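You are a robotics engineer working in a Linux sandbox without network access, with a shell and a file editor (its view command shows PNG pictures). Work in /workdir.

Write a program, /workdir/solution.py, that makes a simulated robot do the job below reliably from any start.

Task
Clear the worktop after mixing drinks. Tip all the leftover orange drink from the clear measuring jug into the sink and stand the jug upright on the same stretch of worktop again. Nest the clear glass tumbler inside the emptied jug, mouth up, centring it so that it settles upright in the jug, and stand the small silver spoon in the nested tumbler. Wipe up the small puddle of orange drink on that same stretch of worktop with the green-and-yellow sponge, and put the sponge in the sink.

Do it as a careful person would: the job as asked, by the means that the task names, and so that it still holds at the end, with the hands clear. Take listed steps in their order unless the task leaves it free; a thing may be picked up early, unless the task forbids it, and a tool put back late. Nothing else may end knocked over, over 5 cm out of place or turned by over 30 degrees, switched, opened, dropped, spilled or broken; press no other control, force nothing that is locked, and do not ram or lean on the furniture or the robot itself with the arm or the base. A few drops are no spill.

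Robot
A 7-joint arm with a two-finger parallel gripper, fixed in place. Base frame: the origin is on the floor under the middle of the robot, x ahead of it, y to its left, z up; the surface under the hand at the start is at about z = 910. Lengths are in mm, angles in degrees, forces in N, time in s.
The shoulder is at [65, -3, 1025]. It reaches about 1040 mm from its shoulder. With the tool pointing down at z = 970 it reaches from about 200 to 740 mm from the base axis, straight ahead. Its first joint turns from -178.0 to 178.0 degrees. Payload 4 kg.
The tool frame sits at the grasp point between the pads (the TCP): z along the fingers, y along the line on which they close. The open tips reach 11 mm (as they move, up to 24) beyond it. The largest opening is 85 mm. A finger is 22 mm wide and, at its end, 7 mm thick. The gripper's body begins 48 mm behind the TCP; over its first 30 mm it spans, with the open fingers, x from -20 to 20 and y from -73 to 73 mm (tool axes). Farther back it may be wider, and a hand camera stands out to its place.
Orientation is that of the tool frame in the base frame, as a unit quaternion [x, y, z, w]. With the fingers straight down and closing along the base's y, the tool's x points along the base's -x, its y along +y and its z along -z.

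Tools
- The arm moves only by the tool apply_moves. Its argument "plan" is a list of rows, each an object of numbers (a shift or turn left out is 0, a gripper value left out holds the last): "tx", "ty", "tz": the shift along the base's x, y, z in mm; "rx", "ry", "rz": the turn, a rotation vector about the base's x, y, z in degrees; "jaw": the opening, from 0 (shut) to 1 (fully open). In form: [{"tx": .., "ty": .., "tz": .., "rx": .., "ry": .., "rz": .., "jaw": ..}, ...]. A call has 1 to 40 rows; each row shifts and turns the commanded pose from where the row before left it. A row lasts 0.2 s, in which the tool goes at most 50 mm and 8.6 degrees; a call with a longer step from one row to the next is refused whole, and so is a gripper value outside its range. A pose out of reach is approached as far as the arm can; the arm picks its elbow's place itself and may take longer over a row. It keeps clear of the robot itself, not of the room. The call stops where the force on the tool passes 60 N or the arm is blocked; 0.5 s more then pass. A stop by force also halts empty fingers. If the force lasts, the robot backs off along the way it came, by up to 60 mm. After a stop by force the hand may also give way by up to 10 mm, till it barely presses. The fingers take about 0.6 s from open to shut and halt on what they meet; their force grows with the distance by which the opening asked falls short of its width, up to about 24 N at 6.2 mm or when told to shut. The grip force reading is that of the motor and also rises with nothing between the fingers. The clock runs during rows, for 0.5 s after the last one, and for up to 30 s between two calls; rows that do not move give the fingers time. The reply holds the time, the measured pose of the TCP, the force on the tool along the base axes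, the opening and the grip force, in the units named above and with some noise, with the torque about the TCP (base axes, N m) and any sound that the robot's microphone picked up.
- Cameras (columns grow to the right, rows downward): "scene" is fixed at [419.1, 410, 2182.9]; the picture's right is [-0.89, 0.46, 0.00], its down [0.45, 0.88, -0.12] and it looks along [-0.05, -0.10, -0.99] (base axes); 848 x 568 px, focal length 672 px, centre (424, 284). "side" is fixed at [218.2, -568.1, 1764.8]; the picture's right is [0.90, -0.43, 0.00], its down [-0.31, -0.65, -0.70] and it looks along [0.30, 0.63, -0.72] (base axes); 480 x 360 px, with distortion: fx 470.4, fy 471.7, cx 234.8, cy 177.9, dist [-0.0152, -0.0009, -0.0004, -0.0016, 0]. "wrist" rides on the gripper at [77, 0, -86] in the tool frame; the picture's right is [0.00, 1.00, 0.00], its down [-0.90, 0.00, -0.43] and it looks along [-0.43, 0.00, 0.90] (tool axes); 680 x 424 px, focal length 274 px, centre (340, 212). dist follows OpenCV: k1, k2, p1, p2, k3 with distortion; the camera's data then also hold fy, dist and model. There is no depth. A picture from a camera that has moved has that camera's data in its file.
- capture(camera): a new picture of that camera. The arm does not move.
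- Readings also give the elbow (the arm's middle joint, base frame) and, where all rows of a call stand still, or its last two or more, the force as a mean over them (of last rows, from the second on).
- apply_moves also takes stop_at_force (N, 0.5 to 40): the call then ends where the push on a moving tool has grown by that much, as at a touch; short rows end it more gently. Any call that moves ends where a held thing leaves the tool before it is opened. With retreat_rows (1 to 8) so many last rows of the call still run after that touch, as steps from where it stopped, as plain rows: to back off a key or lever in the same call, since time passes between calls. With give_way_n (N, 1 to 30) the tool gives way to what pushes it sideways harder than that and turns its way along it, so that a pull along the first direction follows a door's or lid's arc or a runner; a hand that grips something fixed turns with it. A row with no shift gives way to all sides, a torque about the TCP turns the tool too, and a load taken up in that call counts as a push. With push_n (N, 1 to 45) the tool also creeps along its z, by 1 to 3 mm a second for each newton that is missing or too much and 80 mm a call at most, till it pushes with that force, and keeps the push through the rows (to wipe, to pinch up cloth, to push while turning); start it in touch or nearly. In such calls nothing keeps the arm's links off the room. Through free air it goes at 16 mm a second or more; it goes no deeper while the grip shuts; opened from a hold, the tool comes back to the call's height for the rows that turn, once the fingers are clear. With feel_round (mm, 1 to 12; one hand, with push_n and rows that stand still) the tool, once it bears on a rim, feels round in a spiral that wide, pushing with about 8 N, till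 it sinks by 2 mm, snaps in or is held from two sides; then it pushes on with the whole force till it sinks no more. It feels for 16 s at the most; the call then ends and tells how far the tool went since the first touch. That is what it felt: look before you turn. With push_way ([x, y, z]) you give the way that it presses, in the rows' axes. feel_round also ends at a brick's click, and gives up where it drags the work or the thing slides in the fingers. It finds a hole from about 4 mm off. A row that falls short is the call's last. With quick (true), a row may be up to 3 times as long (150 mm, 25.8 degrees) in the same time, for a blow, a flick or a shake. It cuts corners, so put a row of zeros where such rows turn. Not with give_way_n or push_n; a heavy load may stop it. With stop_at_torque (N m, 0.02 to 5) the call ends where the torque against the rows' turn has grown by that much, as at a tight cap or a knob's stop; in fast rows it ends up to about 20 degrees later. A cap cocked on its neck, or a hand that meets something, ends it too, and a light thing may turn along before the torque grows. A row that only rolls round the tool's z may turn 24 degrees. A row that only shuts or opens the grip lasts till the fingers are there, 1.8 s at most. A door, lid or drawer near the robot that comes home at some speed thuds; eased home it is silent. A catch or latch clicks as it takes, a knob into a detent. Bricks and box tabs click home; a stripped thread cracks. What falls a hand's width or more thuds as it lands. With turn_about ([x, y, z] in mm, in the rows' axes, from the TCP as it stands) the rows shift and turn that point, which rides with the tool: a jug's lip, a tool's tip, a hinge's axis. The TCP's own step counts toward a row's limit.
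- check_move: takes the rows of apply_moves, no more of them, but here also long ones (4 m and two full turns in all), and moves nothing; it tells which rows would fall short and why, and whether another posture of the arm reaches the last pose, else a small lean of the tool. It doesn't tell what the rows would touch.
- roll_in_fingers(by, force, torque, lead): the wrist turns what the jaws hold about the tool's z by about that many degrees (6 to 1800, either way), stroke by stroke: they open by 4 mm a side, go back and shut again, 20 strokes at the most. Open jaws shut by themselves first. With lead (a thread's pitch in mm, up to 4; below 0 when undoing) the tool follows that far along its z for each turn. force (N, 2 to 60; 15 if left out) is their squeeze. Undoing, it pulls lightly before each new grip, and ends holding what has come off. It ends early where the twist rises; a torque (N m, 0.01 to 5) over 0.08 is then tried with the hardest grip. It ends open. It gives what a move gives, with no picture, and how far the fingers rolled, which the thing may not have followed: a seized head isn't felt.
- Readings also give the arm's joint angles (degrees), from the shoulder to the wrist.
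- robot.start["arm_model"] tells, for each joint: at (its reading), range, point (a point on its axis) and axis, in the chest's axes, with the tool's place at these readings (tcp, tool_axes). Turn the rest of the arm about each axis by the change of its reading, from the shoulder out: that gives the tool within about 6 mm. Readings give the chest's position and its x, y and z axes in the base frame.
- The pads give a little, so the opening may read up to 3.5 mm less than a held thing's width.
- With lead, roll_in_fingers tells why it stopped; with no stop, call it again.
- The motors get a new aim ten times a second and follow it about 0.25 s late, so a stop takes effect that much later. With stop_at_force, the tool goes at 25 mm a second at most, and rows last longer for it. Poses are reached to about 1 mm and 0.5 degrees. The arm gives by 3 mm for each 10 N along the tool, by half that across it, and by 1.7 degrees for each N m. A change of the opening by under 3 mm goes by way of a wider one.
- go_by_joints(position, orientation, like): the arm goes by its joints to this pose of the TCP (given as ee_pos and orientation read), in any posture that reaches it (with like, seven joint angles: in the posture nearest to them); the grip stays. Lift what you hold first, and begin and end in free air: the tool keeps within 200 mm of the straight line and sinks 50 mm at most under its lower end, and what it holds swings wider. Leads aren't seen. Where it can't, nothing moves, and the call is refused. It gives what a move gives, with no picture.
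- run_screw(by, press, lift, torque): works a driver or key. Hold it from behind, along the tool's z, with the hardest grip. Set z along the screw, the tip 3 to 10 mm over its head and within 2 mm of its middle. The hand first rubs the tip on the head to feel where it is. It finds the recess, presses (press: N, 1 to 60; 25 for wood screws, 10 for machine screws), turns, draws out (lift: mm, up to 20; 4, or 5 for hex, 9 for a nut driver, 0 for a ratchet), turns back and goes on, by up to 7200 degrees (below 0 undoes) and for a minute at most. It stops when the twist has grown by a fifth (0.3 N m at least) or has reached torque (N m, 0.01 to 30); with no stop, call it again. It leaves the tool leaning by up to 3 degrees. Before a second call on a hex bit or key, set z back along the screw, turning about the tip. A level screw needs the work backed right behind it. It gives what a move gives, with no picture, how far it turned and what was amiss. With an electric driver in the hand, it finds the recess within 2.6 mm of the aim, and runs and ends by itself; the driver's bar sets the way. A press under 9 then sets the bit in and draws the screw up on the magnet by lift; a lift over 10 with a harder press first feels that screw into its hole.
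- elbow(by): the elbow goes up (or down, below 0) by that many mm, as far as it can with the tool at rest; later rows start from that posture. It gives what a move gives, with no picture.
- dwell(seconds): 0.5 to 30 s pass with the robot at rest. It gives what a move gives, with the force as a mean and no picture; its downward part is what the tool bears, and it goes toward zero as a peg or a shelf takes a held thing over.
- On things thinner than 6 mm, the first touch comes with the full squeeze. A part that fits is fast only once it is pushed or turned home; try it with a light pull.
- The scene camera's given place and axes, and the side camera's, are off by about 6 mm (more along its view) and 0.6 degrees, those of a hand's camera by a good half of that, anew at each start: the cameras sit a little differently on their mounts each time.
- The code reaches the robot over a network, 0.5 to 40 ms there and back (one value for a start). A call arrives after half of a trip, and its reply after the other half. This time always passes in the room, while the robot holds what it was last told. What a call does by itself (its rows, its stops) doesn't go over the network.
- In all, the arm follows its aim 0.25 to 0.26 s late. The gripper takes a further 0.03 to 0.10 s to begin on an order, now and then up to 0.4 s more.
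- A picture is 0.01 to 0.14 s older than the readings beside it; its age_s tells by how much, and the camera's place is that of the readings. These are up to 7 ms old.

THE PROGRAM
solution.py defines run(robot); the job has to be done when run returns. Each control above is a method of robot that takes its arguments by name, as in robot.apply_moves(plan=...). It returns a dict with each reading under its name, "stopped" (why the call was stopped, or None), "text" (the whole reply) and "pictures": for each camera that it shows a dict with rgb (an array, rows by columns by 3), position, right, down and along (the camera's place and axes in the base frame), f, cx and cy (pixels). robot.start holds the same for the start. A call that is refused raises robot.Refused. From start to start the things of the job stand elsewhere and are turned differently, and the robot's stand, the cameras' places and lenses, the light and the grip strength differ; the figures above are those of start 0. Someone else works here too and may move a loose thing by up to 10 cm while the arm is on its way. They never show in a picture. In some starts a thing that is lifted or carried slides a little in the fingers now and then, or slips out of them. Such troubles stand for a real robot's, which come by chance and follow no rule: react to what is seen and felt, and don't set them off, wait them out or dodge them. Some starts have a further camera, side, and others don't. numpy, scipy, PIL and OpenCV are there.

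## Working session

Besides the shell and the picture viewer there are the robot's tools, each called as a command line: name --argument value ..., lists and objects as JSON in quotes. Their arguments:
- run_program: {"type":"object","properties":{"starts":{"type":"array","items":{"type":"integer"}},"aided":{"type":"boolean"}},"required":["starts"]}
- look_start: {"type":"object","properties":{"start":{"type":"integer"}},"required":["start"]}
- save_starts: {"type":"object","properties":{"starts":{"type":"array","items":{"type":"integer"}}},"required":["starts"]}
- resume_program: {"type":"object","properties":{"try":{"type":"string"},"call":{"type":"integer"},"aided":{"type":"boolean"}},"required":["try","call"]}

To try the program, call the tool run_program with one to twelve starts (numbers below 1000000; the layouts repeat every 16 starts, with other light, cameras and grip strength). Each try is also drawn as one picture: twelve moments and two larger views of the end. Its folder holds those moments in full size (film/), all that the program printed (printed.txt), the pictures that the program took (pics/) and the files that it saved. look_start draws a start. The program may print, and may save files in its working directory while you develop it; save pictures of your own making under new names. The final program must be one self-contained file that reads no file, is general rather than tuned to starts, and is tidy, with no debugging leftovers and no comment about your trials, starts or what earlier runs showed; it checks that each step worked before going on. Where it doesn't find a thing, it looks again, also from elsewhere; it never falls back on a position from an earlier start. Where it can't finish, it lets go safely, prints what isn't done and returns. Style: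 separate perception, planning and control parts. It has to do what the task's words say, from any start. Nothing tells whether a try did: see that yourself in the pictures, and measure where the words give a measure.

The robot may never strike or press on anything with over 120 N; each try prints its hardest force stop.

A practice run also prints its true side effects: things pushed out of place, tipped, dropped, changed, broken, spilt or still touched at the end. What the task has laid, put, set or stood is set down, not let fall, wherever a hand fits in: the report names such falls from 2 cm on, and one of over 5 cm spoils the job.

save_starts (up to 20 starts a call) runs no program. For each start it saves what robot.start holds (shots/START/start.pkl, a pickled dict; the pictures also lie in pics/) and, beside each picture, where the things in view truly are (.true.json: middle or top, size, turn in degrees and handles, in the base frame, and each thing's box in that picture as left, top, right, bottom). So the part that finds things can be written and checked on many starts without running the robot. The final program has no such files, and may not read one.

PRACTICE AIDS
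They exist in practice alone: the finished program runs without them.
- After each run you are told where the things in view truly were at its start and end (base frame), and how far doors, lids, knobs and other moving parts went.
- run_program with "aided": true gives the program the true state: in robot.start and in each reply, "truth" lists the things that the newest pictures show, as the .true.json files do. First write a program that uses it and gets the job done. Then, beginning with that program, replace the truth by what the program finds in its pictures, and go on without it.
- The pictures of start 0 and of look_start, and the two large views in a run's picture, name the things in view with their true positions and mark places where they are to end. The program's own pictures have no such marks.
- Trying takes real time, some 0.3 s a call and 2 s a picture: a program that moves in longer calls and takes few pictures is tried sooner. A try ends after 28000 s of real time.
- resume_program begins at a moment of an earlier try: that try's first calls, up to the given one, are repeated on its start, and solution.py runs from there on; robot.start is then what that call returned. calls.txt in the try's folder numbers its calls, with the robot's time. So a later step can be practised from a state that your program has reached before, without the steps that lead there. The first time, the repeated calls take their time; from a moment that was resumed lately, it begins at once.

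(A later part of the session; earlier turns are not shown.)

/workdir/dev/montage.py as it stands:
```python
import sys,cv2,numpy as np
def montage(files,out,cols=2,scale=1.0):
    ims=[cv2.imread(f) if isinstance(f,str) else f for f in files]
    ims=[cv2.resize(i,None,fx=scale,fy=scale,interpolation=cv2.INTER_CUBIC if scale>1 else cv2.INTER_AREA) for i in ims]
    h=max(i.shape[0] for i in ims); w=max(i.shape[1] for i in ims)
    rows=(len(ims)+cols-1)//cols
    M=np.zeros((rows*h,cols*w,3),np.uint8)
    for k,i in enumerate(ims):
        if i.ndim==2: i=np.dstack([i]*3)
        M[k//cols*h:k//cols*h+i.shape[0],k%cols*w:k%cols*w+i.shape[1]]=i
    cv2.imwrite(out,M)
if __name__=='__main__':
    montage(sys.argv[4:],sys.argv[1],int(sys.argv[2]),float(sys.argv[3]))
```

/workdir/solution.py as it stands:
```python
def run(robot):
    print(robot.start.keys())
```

resume_program --try "020_start206" --call 64 --aided true

```text
start 206: the program ran to its end; ended at 155 s after 0 calls; force stops 0; side effects: glass is still touched; sponge was laid on the spill, not wiped over it; picture: runs/024_start206/film.png
truly, at the start (base frame, mm): sponge middle [580.0, 407.0, 926.0]; sink bowl inside top [278.0, 631.0, 740.0], turned -45.0 degrees; measuring jug middle [777.0, 150.0, 982.0], turned -15.0 degrees; sink bowl middle [279.0, 633.0, 752.0], turned -45.0 degrees; right sink unit worktop top [732.0, 170.0, 910.0], turned -45.0 degrees; tumbler middle [701.0, 504.0, 956.0], turned -13.0 degrees; spoon middle [637.0, -9.0, 919.0], turned 15.0 degrees
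truly, at the end (base frame, mm): sponge middle [580.0, 407.0, 926.0]; sink bowl inside top [278.0, 631.0, 740.0], turned -45.0 degrees; measuring jug middle [532.0, 78.0, 982.0], turned 12.0 degrees; sink bowl middle [279.0, 633.0, 752.0], turned -45.0 degrees; right sink unit worktop top [732.0, 170.0, 910.0], turned -45.0 degrees; tumbler middle [448.0, 139.0, 1079.0], turned -23.0 degrees; spoon middle [637.0, -9.0, 919.0], turned 15.0 degrees
truly, parts that move: tap lever turns from 0 (shut) to 40 (open) degrees: -0 at the start, -0 to -0 on the way, -0 at the end; tap spout turns from 0 (shut) to 60 (open) degrees: 0 at the start, 0 to 0 on the way, 0 at the end
dict_keys(['stopped', 'text', 'clock', 'ee_pos', 'orientation', 'contact_force', 'torque', 'grip_width', 'grasp_force', 'joint angles', 'elbow', 'chest position', 'chest axes', 'taken', 'truth', 'pictures', 'arm_model'])
```

```bash
cd /workdir; cp dev/solution_020.py solution.py; cat src/d_planning.py; sed -n '/def with_route/,/def picks_to_fetch/p' src/d_steps.py
```

```text
# =============================================================================================
# Planning
# =============================================================================================

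class Kinematics:
    """The arm's joints, from the model that the robot gives. Leading shapes broadcast."""

    def __init__(self, start):
        model = start["arm_model"]
        chest = pose(start["chest position"], np.array(start["chest axes"]).T)
        self.axes = unit(np.array(model["axis"]) @ chest[:3, :3].T)
        self.points = apply(chest, model["point"])
        self.given = np.array(model["at"])
        self.low, self.high = np.array(model["range"]).T
        self.tool = pose(apply(chest, model["tcp"]), Rotation.from_quat(start["orientation"]).as_matrix())
        _, points, tool = self.frames(np.zeros(7))
        self.shoulder = at_height(points[0], points[1, 2])
        self.upper, self.fore, self.hand = np.diff([*points[[1, 3, 5], 2], tool[2, 3]])

    def frames(self, q):
        """The joints' axes, a point on each, and the tool's pose."""
        turns = turn((q - self.given)[..., None] * self.axes)
        links = pose(self.points - np.einsum("...ij,...j->...i", turns, self.points), turns)
        chain, axes, points = np.eye(4), [], []
        for j in range(7):
            chain = chain @ links[..., j, :, :]
            axes.append(chain[..., :3, :3] @ self.axes[j])
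            points.append(chain[..., :3, :3] @ self.points[j] + chain[..., :3, 3])
        return np.stack(axes, -2), np.stack(points, -2), chain @ self.tool

    def track(self, q, goal, rounds=2):
        """The posture that the arm slides into from q when its tool is led to a nearby pose."""
        for _ in range(rounds):
            axes, points, tool = self.frames(q)
            error = np.concatenate([(goal[..., :3, 3] - tool[..., :3, 3]) / 300.0, np.radians(
                turn_vector(goal[..., :3, :3] @ np.swapaxes(tool[..., :3, :3], -1, -2)))], -1)
            jacobian = np.concatenate([np.cross(axes, tool[..., None, :3, 3] - points) / 300.0, axes], -1)
            normal = np.swapaxes(jacobian, -1, -2) @ jacobian + 1e-3 * np.eye(6)
            q = q + np.degrees((jacobian @ np.linalg.solve(normal, error[..., None]))[..., 0])
        return q

    def elbow_up(self, goal):
        """The posture for a pose with the elbow straight up, and how far the pose is within reach."""
        wrist = goal[..., :3, 3] - self.hand * goal[..., :3, 2] - self.shoulder
        span = np.linalg.norm(wrist, axis=-1)
        bend = np.arccos(np.clip((span ** 2 - self.upper ** 2 - self.fore ** 2) / (2 * self.upper * self.fore),
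                                 -0.99, 0.99))
        lean = np.arccos(wrist[..., 2] / span) \
            - np.arctan2(self.fore * np.sin(bend), self.upper + self.fore * np.cos(bend))
        forearm = spin(z=bearing(wrist)) @ spin(y=np.degrees(lean + bend))
        r = (inverse(forearm) @ goal @ spin(z=180.0))[..., :3, :3]
        q = np.stack([np.radians(bearing(wrist)), lean, 0 * lean, bend, -np.arctan2(r[..., 1, 2], r[..., 0, 2]),
                      np.arccos(np.clip(r[..., 2, 2], -1, 1)), -np.arctan2(r[..., 2, 1], -r[..., 2, 0])], -1)
        q = np.degrees(q)
        flipped = np.abs(q[..., 4]) > 135.0
        q[..., 4:] = np.where(flipped[..., None], wrap(q[..., 4:] * [1, -1, 1] + [180, 0, 180]), q[..., 4:])
        return q, self.upper + self.fore - span

    def ease(self, q):
        """1 or more where every joint is well off its ends and the arm off its singular postures."""
        to_ends = np.minimum(q - self.low, self.high - q)
        room = (to_ends - [5, 5, 5, 6, 6, 1, 6]) / [15, 15, 15, 16, 20, 6, 20]
        return np.minimum(room.min(-1), 0.25 + np.abs(q[..., 5]) / 20.0)


def hand_balls(opening):
    """Balls (x, y, z, radius) in the tool frame that cover the hand: its pads, and the rest."""
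    tip, half = fingertip(opening), opening / 2
    pads = [(x, s * (half + 3.5), tip - back, 5.5) for x in (-6, 6) for s in (-1, 1) for back in (5, 24)]
    rest = [ball for s in (-1, 1) for ball in (
        (0, s * (half + 18), tip - 52, 15), (0, s * 58, -75, 16), (0, s * 20, -70, 22), (62, s * 25, -152, 26))]
    rest += [(75, 0, -92, 20), (-46, 0, -105, 24), (0, 0, -105, 40), (0, 0, -150, 44), (0, 0, -200, 46),
             (0, 0, -255, 46), (0, 0, -309, 58)]
    return np.array(pads, float), np.array(rest, float)


class Room:
    """What must not be hit, in the kitchen frame: the walls, the worktop with the sink's bowl,
    and upright posts (x, y, radius, bottom, top) for the tap, the mast and the loose things."""

    def __init__(self, things, without=()):
        self.to_kitchen = inverse(things.kitchen)
        loose = [(*apply(self.to_kitchen, at_height(post, 0))[:2], post[2], 0, post[3])
                 for post in things.bystanders]
        for name, posts in POSTS.items():
            place = getattr(things, name)
            if place is not None and name not in without:
                loose += [(*apply(self.to_kitchen @ place, [x, 0, 0])[:2], radius, 0, top) for x, radius, top in posts]
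        if things.nested is not None and things.spoon is None:
            loose.append((*(self.to_kitchen @ things.jug)[:2, 3], SPOON_POST[0], 0, SPOON_POST[1]))
        mast = [(*apply(self.to_kitchen, [x, y, 0])[:2], radius, bottom - things.level, top - things.level)
                for x, y, radius, bottom, top in MAST if "mast" not in without]
        self.posts = np.array(TAP + mast + loose, np.float32)

    def gap(self, centres, radii, worktop=True):
        """The least free distance of some balls, which are along the last axis but one."""
        x, y, z = np.moveaxis(apply(self.to_kitchen, centres).astype(np.float32), -1, 0).copy()
        free = np.minimum(BACK_WALL - y, SIDE_WALL - x)
        if worktop:
            inset = np.minimum(SINK_HALF[0] - np.abs(x), SINK_HALF[1] - np.abs(y))
            aside = np.maximum(np.maximum(inset, FRONT_EDGE - y), 0.0)
            over = z - np.where(x < SINK_PLATE[1], 6.0, 0.0)
            free = np.minimum(free, np.where(over > 0, np.hypot(over, aside),
                                             np.where(aside > 0, np.minimum(aside, z + SINK_DEPTH), over)))
        for px, py, radius, bottom, top in self.posts:
            out, above = np.sqrt((x - px) ** 2 + (y - py) ** 2) - radius, np.maximum(z - top, bottom - z)
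            free = np.minimum(free, np.sqrt(np.maximum(out, 0) ** 2 + np.maximum(above, 0) ** 2)
                              + np.minimum(np.maximum(out, above), 0))
        return (free - radii).min(-1)


class NoPlan(Exception):
    """No candidate is within reach and clear of the room."""


@dataclass
class Plan:
    path: np.ndarray            # poses of the tool
    joints: np.ndarray          # the posture at each
    badness: float
    index: int                  # which candidate it is
    grasp: np.ndarray           # the tool's pose in the frame of the thing that it takes or holds


def combinations(*options):
    """One flat array for each option, running through all their combinations."""
    return [grid.ravel() for grid in np.meshgrid(*options, indexing="ij")]


def chain(*parts):
    """Joins single poses (candidates x 4 x 4) and runs of poses into one path for each candidate."""
    parts = [part if part.ndim == 4 else np.reshape(part, (-1, 1, 4, 4)) for part in parts]
    count = max(len(part) for part in parts)
    return np.concatenate([np.broadcast_to(part, (count,) + part.shape[1:]) for part in parts], 1)


def carry(start, position, swing, steps):
    """Poses from `start` straight to a position, turning about the vertical by `swing`, however far."""
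    t = np.arange(1, steps + 1) / steps
    origin = start[..., None, :3, 3]
    return pose(origin + t[:, None] * (position[..., None, :] - origin),
                spin(z=t * np.asarray(swing)[..., None])[..., :3, :3] @ start[..., None, :3, :3])


def shortfall(value):
    """Zero along a path whose values all reach 1, and growing as they fall under it."""
    short = np.maximum(1.0 - value, 0.0) ** 2
    return short.max(-1) + 0.5 * short.mean(-1)


class Judge:
    """Rates candidate paths by following them with the arm's model through the room."""

    def __init__(self, kinematics, room, opening, load=None, load_on_worktop=True):
        self.kinematics, self.room, self.opening = kinematics, room, opening
        self.load, self.load_on_worktop = load, load_on_worktop

    def body(self, q):
        """Balls over the hand, but for its pads, and over the arm; and the tool's poses."""
        _, points, tool = self.kinematics.frames(q)
        rest = hand_balls(self.opening)[1]
        t = np.array([0.25, 0.5, 0.75, 1.0])[:, None]
        forearm = points[..., 5:6, :] + t * (points[..., 3:4, :] - points[..., 5:6, :])
        centres = np.concatenate([apply(tool, rest[:, :3]), forearm], -2)
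        return centres, np.concatenate([rest[:, 3], [50, 50, 52, 62]]), tool

    def gaps(self, q, grasp):
        """The free distances of the robot and of its load, which it holds at `grasp`."""
        centres, radii, tool = self.body(q)
        pads = hand_balls(self.opening)[0]
        # The pads have to come closer to things than the rest, so their distance counts for more.
        robot = np.minimum(self.room.gap(centres, radii),
                           1.4 * self.room.gap(apply(tool, pads[:, :3]), pads[:, 3], worktop=False))
        if self.load is None:
            return robot, np.full_like(robot, 99.0)
        balls = np.array(BALLS[self.load], float)
        held = apply(tool @ inverse(grasp)[:, None], balls[:, :3])
        return robot, self.room.gap(held, balls[:, 3], worktop=not self.load_on_worktop)

    def rate(self, q, ease, grasp):
        robot, load = self.gaps(q, grasp)
        badness = shortfall(ease) + shortfall(robot / 25.0) + 0.7 * shortfall(load / 25.0)
        return np.where((ease.min(-1) > 0) & (robot.min(-1) > 2.0) & (load.min(-1) > -8.0), badness, np.inf)

    def best(self, paths, cost=0.0, start=None, grasp=np.eye(4), count=1):
        """The best few paths. The arm begins each in the posture `start`, or else elbow up."""
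        kinematics = self.kinematics
        cost, grasp = np.broadcast_to(cost, len(paths)), np.broadcast_to(grasp, (len(paths), 4, 4))
        q, reach = kinematics.elbow_up(paths)
        ease = np.where(reach > 1.0, kinematics.ease(q), -1.0)
        rough = cost + shortfall(ease) + (np.abs(np.diff(q, axis=1)) > 90.0).any((1, 2))
        if start is not None:
            start = np.broadcast_to(start, (len(paths), 7))
            ease = np.where(reach > 1.0, np.clip(ease + 0.3, 0.05, 1.0), -1.0)      # the elbow may give way
        keep = np.argsort(rough)[:600]
        keep = keep[ease[keep].min(-1) > 0]
        if len(keep):
            rough = cost[keep] + self.rate(q[keep], np.maximum(ease[keep], 1e-3), grasp[keep]) \
                + 0.5 * (rough - cost)[keep]
            keep = keep[np.argsort(rough)[:min(np.isfinite(rough).sum(), 60 + 2 * count)]]
        if not len(keep):
            raise NoPlan("nothing within reach")
        now = q[keep, 0] if start is None else start[keep]
        postures = []
        for goal in np.moveaxis(paths[keep], 1, 0):
            now = kinematics.track(now, goal, 4)
            postures.append(now)
        q = np.stack(postures, 1)
        missed = np.abs(kinematics.frames(q)[2] - paths[keep]).max((-1, -2)) > 1.0
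        badness = cost[keep] + self.rate(q, np.where(missed, -1.0, kinematics.ease(q)), grasp[keep])
        plans = [Plan(paths[keep[k]], q[k], float(badness[k]), int(keep[k]), grasp[keep[k]])
                 for k in np.argsort(badness)[:count] if np.isfinite(badness[k])]
        if not plans:
            raise NoPlan("no clear way")
        return plans
    def with_route(self, things, name, picks, posture):
        """Those of the picks that the arm can get to from a posture."""
        found = []
        for pick in picks:
            with suppress(NoPlan):
                self.route(things, posture, pick.joints[0], OPENINGS[name])
                found.append(pick)
        if not found:
            raise NoPlan(f"no clear route to the {name}")
        return found

    def pick_for_use(self, things, name, posture=None):
        """The pick that suits the thing's step best; its badness takes in that of the step."""
        if name == "jug":
            picks, use = self.jug_picks(things), self.pour
        elif name == "tumbler":
            picks, use = self.picks(things, name, *tumbler_grasps(), 25.0, 16), self.nest
        elif name == "spoon":
            picks, use = self.picks(things, name, *spoon_grasps(), 70.0, 12), self.stand
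        else:
            picks, use = self.picks(things, name, *sponge_grasps(), 60.0, 10), self.wipe
        if posture is not None:
            picks = self.with_route(things, name, picks, posture)
        plan = use(things, *gather(picks))
        return replace(picks[plan.index], badness=plan.badness)

    def picks_to_fetch(self, things, name):
```

```bash
cd /workdir; cat src/c4_checks.py; cat src/b_shapes.py
```

```text
# The least score that proves a thing: in the survey's views, and in one view from close by.
SURE_IN_SURVEY = {"jug": 18.0, "tumbler": 14.0, "spoon": 22.0, "sponge": 15.0}
SURE_IN_ONE_VIEW = {"jug": 10.5, "tumbler": 11.0, "spoon": 17.0, "sponge": 10.0}
SURE_WHERE_EXPECTED = 7.0
# For a thing in the fingers: the least score, and the least change of its hold that the camera can tell.
SURE_IN_HAND = {"jug": (7.0, 20.0), "tumbler": (7.0, 12.0), "spoon": (4.8, 20.0)}


def find_things(views, scene, kitchen, known):
    """All that the survey's views show; what they don't show is None. A puddle stays where it is known to be."""
    things = Things(kitchen, puddle=known.puddle, puddle_radius=known.puddle_radius)
    for name, least in SURE_IN_SURVEY.items():
        place, score = find(name, views, kitchen, apply(kitchen, MIDDLE), 380.0)
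        if score > least:
            setattr(things, name, place)
    if things.jug is not None and (things.tumbler is None or np.hypot(*(things.tumbler - things.jug)[:2, 3]) < 30.0):
        things.tumbler, things.nested = None, find_nested(views, things)
        things.spoon_stands = things.nested is not None and things.spoon is None and spoon_stands(views, things)
    if things.puddle is None:
        things.puddle, things.puddle_radius = find_puddle(views, things)
    things.bystanders = find_bystanders([*views, scene], things)
    return things


def find_again(name, view, things):
    """The pose of a thing near where it was, from one view; or None."""
    expected = getattr(things, name)
    place, score = find(name, [view], things.kitchen, expected[:3, 3], 120.0, expected)
    move = inverse(expected) @ place
    unmoved = np.hypot(*move[:2, 3]) < 12.0 and abs(bearing(move[:3, 0])) < 10.0
    if score < (SURE_WHERE_EXPECTED if unmoved else SURE_IN_ONE_VIEW[name]):
        return None
    # One view tells little of how the jug is turned.
    return pose(place[:3, 3], expected[:3, :3]) if unmoved and name == "jug" else place


def changed_hold(name, view, tool, grasp):
    """The new grasp, if the view shows that the thing has slid in the fingers; or None."""
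    if name not in SURE_IN_HAND:
        return None
    (found, score), (least_score, least_change) = find_in_hand(name, view, tool, grasp), SURE_IN_HAND[name]
    return found if score > least_score and apart(inverse(found), inverse(grasp)) > least_change else None


def find_nested(views, things):
    """Where in the jug's frame the tumbler stands upright on the jug's floor, or None."""
    place, score = find("tumbler", views, things.kitchen, things.jug[:3, 3], 20.0, raised=JUG_FLOOR)
    nested = inverse(things.jug) @ place
    return nested if score > SURE_IN_ONE_VIEW["tumbler"] and np.hypot(*nested[:2, 3]) < 20.0 else None


def drink_left(view, jug):
    """How much redder the jug's floor is than its walls."""
    ring = heading(np.arange(0, 360, 6.0))
    redness = np.where(view.clear > 0, -greenness(blur(view.rgb, 1.5)), np.nan)
    floor, walls = (sample(redness, view.project(apply(jug, np.concatenate([r * ring + z * UP for r, z in rings]))))
                    for rings in ([(r, 6.0) for r in (15, 25, 33, 40)], [(53.0, 50.0), (55.0, 80.0)]))
    return np.nanpercentile(floor, 75) - np.nanmedian(walls)


def spoon_scores(views, things):
    """How well a spoon's handle matches: leaning out of the nested tumbler, and lying across the rims."""
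    handle = Outline(SPOON_EDGE[SPOON_EDGE[:, 0] < 30.0], streaks)
    layers = [picture_layer(view, handle, 0.8) for view in views]
    around = np.arange(0, 360, 3.0)
    yaw, lean, aside, roll = combinations(around, np.arange(20.0, 36.0, 3.0), [-8.0, 0.0, 8.0], [0.0, 90.0, 180.0])
    standing = things.jug @ things.nested @ shift(z=TUMBLER_FLOOR) @ spin(z=yaw) @ shift(20.0, aside) \
        @ spin(y=90.0 - lean) @ spin(x=roll)
    yaw, lean, aside, roll = combinations(around, np.arange(54.0, 91.0, 4.0), np.arange(-30, 31, 10.0), [0.0, 180.0])
    lying = things.jug @ spin(z=yaw) @ shift(-JUG_RIM, 0.0, JUG_HEIGHT) @ spin(z=aside) \
        @ spin(y=90.0 - lean) @ spin(x=roll) @ shift(125.0)
    return [likeness(handle, layers, tips @ pose(-SPOON_TIP)).max() for tips in (standing, lying)]


def spoon_stands(views, things):
    standing, lying = spoon_scores(views, things)
    return standing > max(lying, 4.3 * np.sqrt(len(views)))


def sponge_in_sink(view, kitchen):
    return find("sponge", [view], kitchen, kitchen[:3, 3], 200.0, raised=-SINK_DEPTH)[1] > SURE_IN_ONE_VIEW["sponge"]


def puddle_left(views, things):
    """The most that any spot of the puddle's place is more amber than the stone round it, in all views."""
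    grid = Grid.around(things.puddle[:3, 3], things.puddle_radius + 35.0, 2.0)
    points = grid.points(things.level)
    out = np.linalg.norm(points - things.puddle[:3, 3], axis=-1) - things.puddle_radius
    free = on_stone(things.kitchen, points, 4.0) & ~footprints(things, grid, 8.0)
    tinges = []
    for view in views:
        flat, seen = view.flatten(grid, things.level)
        amber, around = tints(flat, stone_colour(view, things.kitchen))[1], seen & free & (out > 3.0)
        tinges.append(np.where(seen, amber - (np.median(amber[around]) if around.any() else 0.0), np.nan))
    tinge = np.nan_to_num(np.fmin.reduce(tinges)) * (free & (out < 10.0))
    return blur(tinge.astype(np.float32), 2.5).max()


# The kitchen frame has its origin over the middle of the sink's bowl, at worktop height. Its x
# runs along the worktop, away from the sink, and its y toward the back wall.
WORKTOP_Z = 910.0
FRONT_EDGE, BACK_WALL, FAR_END, SIDE_WALL = -311.0, 304.0, 1000.0, 1068.0
MIDDLE = np.array([640.0, 0.0, 0.0])              # of the stretch that the things are on
SINK_PLATE = (-268.0, 268.0, -223.0, 286.0)
SINK_HALF, SINK_DEPTH = np.array([218.0, 173.0]), 170.0
TAP = [(0, 235, 35, 0, 470), (65, 235, 50, 0, 190)] + [(0, y, 28, 215, 470) for y in (45, 90, 135, 180)]

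JUG_HEIGHT, JUG_RIM, JUG_FOOT, JUG_FLOOR = 145.0, 59.5, 50.0, 4.0
JUG_SPOUT = 72.5                                 # from the axis; the spout is the jug's +x
JUG_FLARE = np.degrees(np.arctan2(JUG_RIM - JUG_FOOT, JUG_HEIGHT))
TUMBLER_HEIGHT, TUMBLER_RIM, TUMBLER_FLOOR = 92.0, 39.5, 12.0
SPOON_LENGTH = 189.0                             # the bowl is the spoon's +x
SPOON_TIP = np.array([SPOON_LENGTH / 2, 0.0, 8.0])
SPOON_POST = (85.0, 190.0)                       # radius and height round the jug with the spoon in it
SPONGE_SIZE = np.array([90.0, 61.0, 31.0])

CAMERA_ON_TOOL = np.array([77.0, 0.0, -86.0])
CAMERA_PITCH = 25.4
FULLY_OPEN = 85.0
MAST = [(-65, 155, 25, 700, 1700), (-65, 155, 90, 1475, 1700)]     # on the robot's stand, in the base frame


def fingertip(opening):
    """How far the fingertips reach beyond the TCP: the fingers swing on links as they close."""
    return np.sqrt(57.5 ** 2 - (opening / 2 - 5.5) ** 2) - 33.0


# Each loose thing as upright posts along its x: x, radius, height.
POSTS = {"jug": [(0, 61, 145), (55, 18, 145), (-82, 20, 130)],
         "tumbler": [(0, 40, 92)],
         "spoon": [(-80, 15, 8), (-50, 15, 12), (-20, 15, 15), (10, 15, 18), (45, 20, 18), (74, 21, 16)],
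         "sponge": [(-20, 37, 32), (20, 37, 32)]}

# Each of them as balls, for when it is carried: x, y, z, radius.
BALLS = {"jug": [(0, 0, 50, 55), (0, 0, 95, 58), (55, 0, 130, 16), (-85, 0, 115, 17), (-90, 0, 70, 14)]
                + [(*(38 * heading(a)[:2]), 11, 12) for a in range(0, 360, 45)]
                + [(*(48 * heading(a)[:2]), 134, 12) for a in range(45, 360, 45)],
         "tumbler": [(0, 0, 55, 40)] + [(*(24 * heading(a)[:2]), 10, 11) for a in range(0, 360, 60)],
         "spoon": [(-88, 0, 3, 7), (-30, 0, 10, 7), (10, 0, 14, 7), (50, 0, 10, 18), (77, 0, 10, 18)],
         "sponge": [(x, y, 15, 16) for x in (-30, 0, 30) for y in (-15, 15)]}


@dataclass
class Things:
    """Where the things are. Each pose has its origin under the thing's middle and its z up."""
    kitchen: np.ndarray
    jug: np.ndarray = None
    tumbler: np.ndarray = None                           # while it stands on the worktop
    nested: np.ndarray = None                            # the tumbler in the jug, in the jug's frame
    spoon: np.ndarray = None                             # while it lies on the worktop
    spoon_stands: bool = False
    sponge: np.ndarray = None
    puddle: np.ndarray = None
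    puddle_radius: float = 0.0
    bystanders: list = field(default_factory=list)       # x, y, radius, height

    @property
    def level(self):
        return self.kitchen[2, 3]
```

```bash
cd /workdir; cat dev/x/spy.py | head -120; cat dev/lib.py | head -70; grep -l "slipped" runs/*/printed.txt | wc -l; ls runs/*/log.pkl | wc -l; cat dev/tplan.py
```

```text
# ---------------------------------------------------------------- development only
import pickle,time,traceback,sys
np.set_printoptions(precision=1,suppress=True,linewidth=200)
_out=[None]
def LOG(*a): print(*a,file=_out[0],flush=True)
NAMES={'jug':'measuring jug','tumbler':'tumbler','spoon':'spoon','sponge':'sponge'}
CENTRE={'jug':[-14.3,0,72.5],'tumbler':[0,0,46],'spoon':[0,0,9],'sponge':[0,0,15.5]}
def _tag():
    skip={'f','_tag','command','picture','follow','run','do','attempt','<module>','<listcomp>','w','_run'}
    return '/'.join(fr.name for fr in traceback.extract_stack() if fr.filename==_tag.__code__.co_filename and fr.name not in skip)
class Spy:
    def __init__(s,r): s.r=r; s.start=r.start; s.Refused=r.Refused; s.log=[('start',{},r.start)]; s.T={}; s.note(r.start); s.job=None
    def note(s,rep):
        for a in rep.get('truth') or []:
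            o=s.T.get(a['name']); s.T[a['name']]=a
            if o and a['name'] in NAMES.values() and getattr(s,'job',None) and NAMES.get(s.job.arm.held)!=a['name'] and np.linalg.norm(np.subtract(o['centre'],a['centre']))>5:
                LOG('   MOVED',a['name'],o['centre'],'->',a['centre'],'yaw',o.get('yaw'),a.get('yaw'),'tilt',a.get('tilt'))
    def __getattr__(s,n):
        def f(**k):
            t=time.time(); rep=getattr(s.r,n)(**k); arm=s.job.arm; tag=_tag()
            s.log.append((n,dict(k,tag=tag,held=arm.held,grasp=arm.grasp.copy(),fix=s.job.wrist_fix,things=s.job.things and dict(vars(s.job.things))),rep)); s.note(rep)
            if 'ee_pos' in rep:
                snd=[l[:150] for l in rep['text'].split('\n') if 'sound' in l.lower() or 'heard' in l.lower()]
                LOG(len(s.log)-1,tag,rep['clock'],rep['ee_pos'],'F',rep['contact_force'],'w',rep['grip_width'],rep['grasp_force'],'q',[round(a) for a in rep['joint angles']],(rep['stopped'] or '')[:70],*snd)
            else:
                LOG(len(s.log)-1,tag,k['camera'])
                t=[a for a in rep.get('truth') or [] if a['name']==NAMES.get(arm.held)]
                if t: LOG('   HELD',arm.held,'true centre in tool',apply(inverse(arm.pose),t[0]['centre']),'thought',apply(inverse(arm.grasp),CENTRE[arm.held]),'tilt',t[0].get('tilt'),'w',arm.opening)
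            return rep
        return f
def _wrap(name,say):
    f=globals()[name]
    def w(*a,**k):
        t=time.process_time(); r=f(*a,**k)
        try: LOG('   #',name,say(r,*a,**k),'t%.1f'%(time.process_time()-t))
        except Exception as e: LOG('   #',name,'?',repr(e))
        return r
    globals()[name]=w
def _find(r,name,views,*a,**k):
    t=_spy.T.get(NAMES[name]); e=''
    if t: e='err %s yaw %.0f'%((apply(r[0],CENTRE[name])-t['centre']),wrap(2*(bearing(r[0][:3,0])-t.get('yaw',0)))/2)
    return '%s n%d score %.1f at %s %s'%(name,len(views),r[1],r[0][:2,3],e)
def _hand(r,name,view,tool,grasp):
    d=inverse(r[0])@grasp
    return '%s score %.1f apart %.1f centre %s turn %s'%(name,r[1],apart(inverse(r[0]),inverse(grasp)),apply(inverse(r[0]),CENTRE[name]),turn_vector(d[:3,:3]))
_run=run
class DevJob(Job):
    extra=set()
    def wipe_puddle(self):
        if 'wipe' in self.extra and self.things.puddle is not None:
            self.extra.discard('wipe'); self.take('sponge')
            views=[self.look(self.things.puddle[:3,3],260.0,high=16.0,aside=aside,lean=lean) for aside,lean in((30.,0.),(-30.,10.))]
            puddle_left([view.without(hull("sponge",view.tool@inverse(self.arm.grasp)),9) for view in views],self.things)
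        Job.wipe_puddle(self)
    def stand_spoon(self):
        if 'spoon' in self.extra and self.things.nested is not None:
            self.extra.discard('spoon'); spoon_scores([self.look(self.things.jug[:3,3]+100.0*UP,270.0,lean=lean) for lean in(35.,0.)],self.things)
        if 'movejug' in self.extra and self.things.nested is not None:
            self.extra.discard('movejug'); self.move_jug()
        if 'badspoon' in self.extra and self.things.nested is not None:
            self.take_for_jug('spoon'); self.extra.discard('badspoon'); a=np.random.default_rng(int(time.time())).choice([-16.,16.,-24.,24.]); LOG('!!! wrong hold by',a)
            self.arm.grasp=inverse(shift(z=21.)@spin(y=a)@shift(z=-21.)@inverse(self.arm.grasp)); self.has_slid=lambda view:False
            try: return Job.stand_spoon(self)
            finally: del self.has_slid
        Job.stand_spoon(self)
def run(robot):
    global _spy
    _out[0]=open('dev.txt','w'); _spy=Spy(robot); job=_spy.job=DevJob(_spy); job.extra=set(EXTRA); t0=time.time()
    _wrap('find',_find); _wrap('find_in_hand',_hand)
    _wrap('drink_left',lambda r,*a:'%.3f'%r); _wrap('spoon_scores',lambda r,*a:'%.1f,%.1f'%tuple(r))
    _wrap('puddle_left',lambda r,*a:'%.3f'%r); _wrap('find_puddle',lambda r,v,th:r[0] is not None and (apply(inverse(th.kitchen),r[0][:3,3]),round(r[1])))
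    _wrap('find_bystanders',lambda r,v,th:(len(r),max(b[3] for b in r)))
    _wrap('calibrate_wrist',lambda r,*a:(r[:3,3],turn_vector(r[:3,:3])))
    real=print
    def both(*a,**k):
        real(*a,**k)
        if not k: LOG('!!!',*a)
    globals()['print']=both
    try: print('undone',job.do(),'clock',job.arm.reading['clock'],'real %.0f'%(time.time()-t0))
    except Exception: print(traceback.format_exc()[-1200:])
    finally: pickle.dump(_spy.log,open('log.pkl','wb'))
EXTRA=('badspoon',)
import sys,pickle,glob,time,os,json
sys.path.insert(0,'/workdir/dev')
from montage import montage
def DEBUG(*a): print('   #',*a)
for _f in sorted(glob.glob('/workdir/src/[a-f]*.py')): exec(compile(open(_f).read(),_f,'exec'))
np.set_printoptions(precision=1,suppress=True,linewidth=170)
def things(rep): return {a['name']:a for a in rep.get('truth') or []}
def trueK(T):
    sk=T['sink bowl inside']; return pose(at_height(sk['top'],910))@spin(z=sk['yaw'])
def loadlog(d):
    L=pickle.load(open(glob.glob(f'/workdir/runs/{d}*/log.pkl')[0],'rb')); w=85; V=[]; T={}
    for i,(*_,r) in enumerate(L):
        w=r.get('grip_width',w); T={**T,**things(r)}
        for c,p in r.get('pictures',{}).items():
            if c=='side': continue
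            v=View(p,min(w,85) if c=='wrist' else None); v.T=T; v.call=i; v.opening=w; V.append(v)
    return L,V
def u8(x): return np.clip(x,0,255).astype(np.uint8)
def bgr(x): return u8(x)[::-1,:,::-1]
def true_things(T,z=910.):
    K=trueK(T); th=Things(K)
    def P(n,dy=0): t=T[n]; return pose(at_height(t['centre'],z))@spin(z=t['yaw']+dy)
    th.jug=P('measuring jug',180)@shift(14); th.tumbler=P('tumbler'); th.spoon=P('spoon')
    c=np.array(T['sponge']['corners']); e=[c[1]-c[0],c[2]-c[1]]; e=max(e,key=lambda a:np.hypot(*a[:2]))
    th.sponge=pose(at_height(T['sponge']['centre'],z))@spin(z=bearing(e))
    th.puddle=K@shift(392,-160); th.puddle_radius=30.
    th.bystanders=[(*apply(K,[893,48,0])[:2],r,h) for r,h in((60,25),(38,60),(12,127))]+[(*apply(K,[x,212,0])[:2],14 if x<790 else 28,18) for x in range(580,880,35)]
    return th
def loadshot(i):
    s=pickle.load(open(f'/workdir/shots/{i}/start.pkl','rb')); T={}
    for f in glob.glob(f'/workdir/shots/{i}/pics/*.true.json'):
        for t in json.load(open(f))['things']: T.setdefault(t['name'],t)
    return s,T
class Rec: pass
def load(run,recal=False):
    d=sorted(glob.glob(f'/workdir/runs/*{run}/log.pkl'))[-1]; L=pickle.load(open(d,'rb')); R=Rec(); R.L=L; R.V=[]; R.S=[]; R.name=run; w=85; T={}; tool=None
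    for i,(n,k,r) in enumerate(L):
        w=r.get('grip_width',w); T={**T,**things(r)}
        if 'ee_pos' in r: tool=pose(r['ee_pos'],Rotation.from_quat(r['orientation']).as_matrix())
        for c,p in r.get('pictures',{}).items():
            if c=='side': continue
            v=View(p,min(w,85) if c=='wrist' else None); v.T=T; v.call=i; v.tag=k.get('tag',''); v.tcp=tool; v.k=k; v.pic=p; v.run=run
            (R.V if c=='wrist' else R.S).append(v)
    R.tag=lambda *ts:[v for v in R.V if v.tag in ts]
    R.survey=[v for v in R.V if 'survey' in v.tag and 'worktop' not in v.tag][:7]; R.survey=[v for v in R.survey if v.call<R.survey[0].call+40]; R.scene=next(v for v in R.S if v.call>R.survey[-1].call); c='/tmp/cal_'+d.split('/')[-2]+'.pkl'
    if recal or not os.path.exists(c):
        K=find_kitchen([R.S[0]]); fix=calibrate_wrist(R.survey,K); K=align_kitchen(R.survey,K); sf=calibrate_scene(R.scene,R.survey,K)
        pickle.dump((K,fix,sf),open(c,'wb'))
    R.K,R.fix,R.sfix=pickle.load(open(c,'rb'))
    for v in R.V: v.correct(R.fix)
    for v in R.S: v.correct(R.sfix)
    return R
RUNS=['start%d'%n for n in (16,17,20,22,24,31)]
def show(ims,name,cols=3,scale=1.0): montage([np.ascontiguousarray(u8(i)[...,::-1]) if i.ndim==3 else cv2.cvtColor(u8(i),cv2.COLOR_GRAY2BGR) for i in ims],f'/workdir/view/{name}.png',cols,scale)
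def draw(v,pts,im=None,col=(0,255,255)):
    im=np.ascontiguousarray(u8(v.rgb)) if im is None else im
    for p in v.project(pts).reshape(-1,2):
        if 0<=p[0]<im.shape[1]-1 and 0<=p[1]<im.shape[0]-1: im[int(round(p[1])),int(round(p[0]))]=col
    return im
def truth(v,name):
    n={'jug':'measuring jug'}.get(name,name); t=v.T[n]; c=np.array(t['centre'],float)
    if name=='sponge':
        k=np.array(t['corners']); e=max([k[1]-k[0],k[2]-k[1]],key=lambda a:np.hypot(*a[:2])); return pose(at_height(c,910))@spin(z=bearing(e))
    p=pose(at_height(c,910))@spin(z=t.get('yaw',0))
    return p@spin(z=180)@shift(14.6) if name=='jug' else p
def err(p,t,name):
    e=inverse(t)@p; a=bearing(e[:3,0]); a=0 if name=='tumbler' else wrap(2*a)/2 if name=='sponge' else a
    return '(%.1f %.1f %.1f°)'%(e[0,3],e[1,3],a)

def loadpics(run):
13
88
from lib import *
def desc(G): z=G[:3,2]; return 't%.0f'%np.degrees(np.arccos(min(1,-z[2])))
def nudge(th,name,rng):
    for _ in range(200):
        p=pose(rng.uniform(50,100)*heading(rng.uniform(0,360)))@getattr(th,name); posts=np.array(POSTS[name],float); c=apply(p,posts[:,:1]*[1,0,0])
        if Room(th,[name]).gap(c+5*UP,posts[:,1],worktop=False)>10 and on_stone(th.kitchen,c,posts[:,1]+5).all() and (name=='sponge' or np.linalg.norm(c-th.puddle[:3,3],axis=-1).min()>60):
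            return replace(th,**{name:p})
    return th
def sim(s,th,verbose=True,rng=None,what=None):
    P=Planner(s); K=inverse(th.kitchen); out=[]; step='jug'; t0=time.time()
    q=P.view(th,None,np.eye(4),apply(th.kitchen,[390,-110,0.]),400.,roll=60.).joints[0]
    def take(name):
        nonlocal th,q
        for n in range(3):
            pick,direct=P.pick(th,name,q,2.0 if n==0 else np.inf); q=pick.joints[-1]
            if direct: out.append('%s b%.1f %s'%(name,pick.badness,desc(pick.grasp))); return pick
            sd=P.bring_near(th,name,pick.path[-1],pick.grasp,pick.joints[-1]); th=replace(th,**{name:sd.path[-1]@inverse(pick.grasp)}); q=P.kinematics.track(sd.joints[-1],backed_off(sd.path[-1],60.),4)
            out.append('FETCH b%.1f %s b%.1f'%(pick.badness,desc(pick.grasp),sd.badness))
        raise NoPlan('loop')
    def take_for_jug(name):
        nonlocal th,q
        try:
            if P.outlook(th)>=HOPELESS: raise NoPlan()
            return take(name)
        except NoPlan:
            p=P.with_route(th,'jug',P.picks_to_fetch(th,'jug'),q)[0]; sd=P.stand_jug(th,'jug',p.path[-1],p.grasp,p.joints[-1]); th=replace(th,jug=sd.path[-1]@inverse(p.grasp)); q=P.kinematics.track(sd.joints[-1],backed_off(sd.path[-1],60.),4); out.append('MOVEJUG')
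            return take(name)
    try:
        if what in ('jug','tumbler','spoon','sponge'): th=nudge(th,what,rng)
        pick=take('jug'); G=pick.grasp; pl=P.pour(th,*gather([pick])); step='stand'
        sd=P.stand_jug(th,'jug',pl.path[9],G,pl.joints[9]); th=replace(th,jug=sd.path[-1]@inverse(G)); out.append('stand b%.1f %s'%(sd.badness,apply(K,th.jug[:3,3])[:2].round())); step='tumbler'
        q=P.kinematics.track(sd.joints[-1],backed_off(sd.path[-1],60.),4)
        if what=='Tumbler': th=nudge(th,'tumbler',rng)
        pick=take_for_jug('tumbler')
        if what=='Jug': th=nudge(replace(th,tumbler=None),'jug',rng)
        try: pl=P.nest(th,*gather([pick]))
        except NoPlan:
            sd=P.bring_near(th,'tumbler',pick.path[-1],pick.grasp,pick.joints[-1]); th=replace(th,tumbler=sd.path[-1]@inverse(pick.grasp)); out.append('BACK'); pick=take_for_jug('tumbler'); pl=P.nest(th,*gather([pick]))
        q=pl.joints[8]; th=replace(th,tumbler=None,nested=np.eye(4)); step='spoon'
        if what=='Spoon': th=nudge(th,'spoon',rng)
        pick=take_for_jug('spoon'); pl=P.stand(th,*gather([replace(pick,grasp=squared(pick.grasp))])); vw=P.view(th,'spoon',pick.grasp,th.jug[:3,3]+100*UP,270.,high=14.,aside=25.); P.route(th,pick.joints[-1],vw.joints[0],12,'spoon',pick.grasp); r=P.route(th,vw.joints[0],pl.joints[0],12,'spoon',pick.grasp); step='spoonback'; sd=P.bring_near(th,'spoon',pl.path[0],pick.grasp,pl.joints[0]); P.route(th,pl.joints[0],sd.joints[0],12,'spoon',pick.grasp); out.append('back b%.1f'%sd.badness); th=replace(th,spoon=None,spoon_stands=True); step='sponge'
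        q=P.view(th,None,np.eye(4),th.jug[:3,3]+100*UP,270.).joints[0]
        if what=='Sponge': th=nudge(th,'sponge',rng)
        pick=take('sponge'); G=pick.grasp; w=P.wipe(th,*gather([pick])); step='wipe'; sk=P.into_sink(th,G,w.joints[-1])
        r=P.route(th,pick.joints[-1],w.joints[0],50,'sponge',G); q=w.joints[0]; step='views'
        for a,l in((30.,0.),(-30.,10.)): v=P.view(th,'sponge',G,th.puddle[:3,3],260.,high=16.,aside=a,lean=l); P.route(th,q,v.joints[0],50,'sponge',G); q=v.joints[0]
        step='sink'; P.view(th,None,G,apply(th.kitchen,[0,-40,-170]),420.); r2=P.route(th,q,sk.joints[0],50,'sponge',G); step=None
    except NoPlan as e: out.append(f'FAIL at {step}: {e}')
    if verbose or step or 'MOVEJUG' in out: print(' | '.join(out),'t%.0f'%(time.time()-t0),{n:apply(K,getattr(th,n)[:3,3])[:2].round().tolist() for n in POSTS if getattr(th,n) is not None} if step else '',flush=True)
    return step,th
if __name__=='__main__':
    if sys.argv[1:]:
        for seed in range(int(sys.argv[1]),int(sys.argv[2])):
            i=seed%16; s,T=loadshot(i); rng=np.random.default_rng(seed); what=rng.choice(['jug','Tumbler','Jug','Jug','Spoon','Sponge','Sponge'])
            print(f'[{seed} {what}]',end=' '); sim(s,true_things(T),False,rng,what)
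    else:
        for i in range(16): s,T=loadshot(i); print(i,end=' '); sim(s,true_things(T))
```

```bash
cd /workdir; for f in $(grep -l "slipped" runs/*/printed.txt); do d=$(dirname $f); echo "== $d: $(tail -1 $f | cut -c1-100)"; [ -f $d/dev.txt ] && grep -B3 "!!!.*slipped" $d/dev.txt | grep -v '#' | grep -v HELD | cut -c1-150 | tail -4; done 2>&1 | head -70
```

```text
== runs/015_start54: undone [] clock 416.3 real 1015
32 empty_jug/go 73.1 [615.2, 233.8, 1093.1] F [-1.2, 2.5, 0.8] w 0.0 32.9 q [15, 21, -7, 78, -4, 54, 20] stopped in row 7: the held thing left the too
!!! Trouble: the jug slipped out of the fingers
== runs/015_start55: undone [] clock 408.1 real 1004
29 empty_jug/take/pick_up/go 67.8 [719.6, -357.6, 1065.7] F [0.7, 0.9, -3.7] w 5.9 29.9 q [-31, 42, 1, 48, -7, 60, 20] 
   MOVED tumbler [645.0, -175.0, 956.0] -> [647.0, -168.0, 956.0] yaw 166.0 166.0 tilt 0
30 empty_jug/take/pick_up/go 70.5 [675.8, -330.5, 1172.5] F [0.3, -0.2, -0.7] w 0.0 24.0 q [-30, 34, 1, 43, -6, 73, 19] stopped in row 11: the held th
!!! Trouble: the jug slipped out of the fingers
== runs/018_start79: undone [] clock 514.0 real 1148
!!! wrong hold by 24.0
123 stand_spoon/stand_spoon/take_for_jug/stand_jug/move_jug/pick_up/set_fingers 271.0 [309.9, -466.7, 1005.7] F [0.4, 0.3, -0.8] w 33.5 0.0 q [-65, 39
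!!! Trouble: the spoon slipped out of the fingers
== runs/018_start80: undone [] clock 424.8 real 1059
!!! wrong hold by -24.0
104 stand_spoon/stand_spoon/take_for_jug/stand_jug/move_jug/pick_up/set_fingers 230.4 [471.8, -3.0, 1004.3] F [-0.9, 0.8, 0.5] w 34.0 0.0 q [6, 12, 0,
!!! Trouble: the spoon slipped out of the fingers
== runs/018_start81: undone [] clock 427.3 real 1053
!!! wrong hold by 24.0
108 stand_spoon/stand_spoon/take_for_jug/stand_jug/move_jug/pick_up/set_fingers 233.8 [645.1, 35.6, 1005.8] F [-0.1, 0.5, 0.3] w 33.1 0.2 q [-2, 36, -
!!! Trouble: the spoon slipped out of the fingers
== runs/018_start82: undone [] clock 441.7 real 1078
!!! wrong hold by 16.0
105 stand_spoon/stand_spoon/take_for_jug/stand_jug/move_jug/pick_up/set_fingers 235.4 [589.5, -58.1, 1006.0] F [0.3, -0.4, 0.0] w 34.3 0.0 q [-6, 40, 
!!! Trouble: the spoon slipped out of the fingers
== runs/018_start83: undone [] clock 532.9 real 1225
!!! wrong hold by -24.0
102 stand_spoon/stand_spoon/take_for_jug/stand_jug/move_jug/pick_up/set_fingers 228.2 [390.1, -625.4, 1005.6] F [0.6, 0.2, 0.4] w 34.1 0.2 q [-64, 44,
!!! Trouble: the spoon slipped out of the fingers
== runs/018_start84: undone [] clock 575.5 real 1253
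!!! wrong hold by 24.0
159 stand_spoon/stand_spoon/take_for_jug/stand_jug/move_jug/pick_up/set_fingers 356.8 [275.0, -216.3, 1005.5] F [0.4, 0.6, 0.6] w 34.2 0.0 q [-51, 7, 
!!! Trouble: the spoon slipped out of the fingers
== runs/019_start87: undone [] clock 751.4 real 1833
244 stand_spoon/stand_spoon/take_for_jug/take/pick_up/close_on/set_fingers/rest 549.2 [509.5, -71.1, 935.8] F [0.6, 1.5, 2.3] w 11.5 23.7 q [-8, 20, 1
245 stand_spoon/stand_spoon/take_for_jug/take/pick_up/go 550.5 [509.4, -71.3, 949.4] F [0.3, -0.4, -0.6] w 11.5 24.0 q [-9, 19, 1, 104, -1, 48, 1] 
246 stand_spoon/stand_spoon/take_for_jug/take/pick_up/go 552.4 [490.0, -68.8, 1004.2] F [0.7, 0.0, -0.4] w 0.0 19.2 q [-8, 13, 1, 101, -1, 56, 1] stop
!!! Trouble: the spoon slipped out of the fingers
== runs/019_start89: undone [] clock 544.2 real 1482
85 nest_tumbler/go 200.4 [475.6, 59.7, 1111.4] F [-0.6, -0.6, 1.6] w 0.2 27.9 q [7, 10, -1, 84, 0, 80, 10] stopped in row 7: the held thing left the t
!!! Trouble: the tumbler slipped out of the fingers
== runs/019_start90: undone [] clock 454.6 real 1265
112 stand_spoon/take_for_jug/take/pick_up/close_on/set_fingers/rest 263.1 [765.6, -148.3, 938.6] F [0.3, -0.3, 1.0] w 3.3 28.5 q [-3, 61, 1, 28, 20, 8
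113 stand_spoon/take_for_jug/take/pick_up/go 264.0 [764.5, -147.7, 951.2] F [-0.5, 0.2, 0.2] w 3.3 28.9 q [-3, 61, 1, 27, 20, 86, -94] 
114 stand_spoon/take_for_jug/take/pick_up/go 266.1 [744.6, -141.6, 1007.8] F [0.6, 0.2, 0.1] w 0.0 27.0 q [-3, 56, 1, 26, 19, 91, -93] stopped in row 
!!! Trouble: the spoon slipped out of the fingers
== runs/020_start203: The job is done.
== runs/020_start205: The job is done.
```

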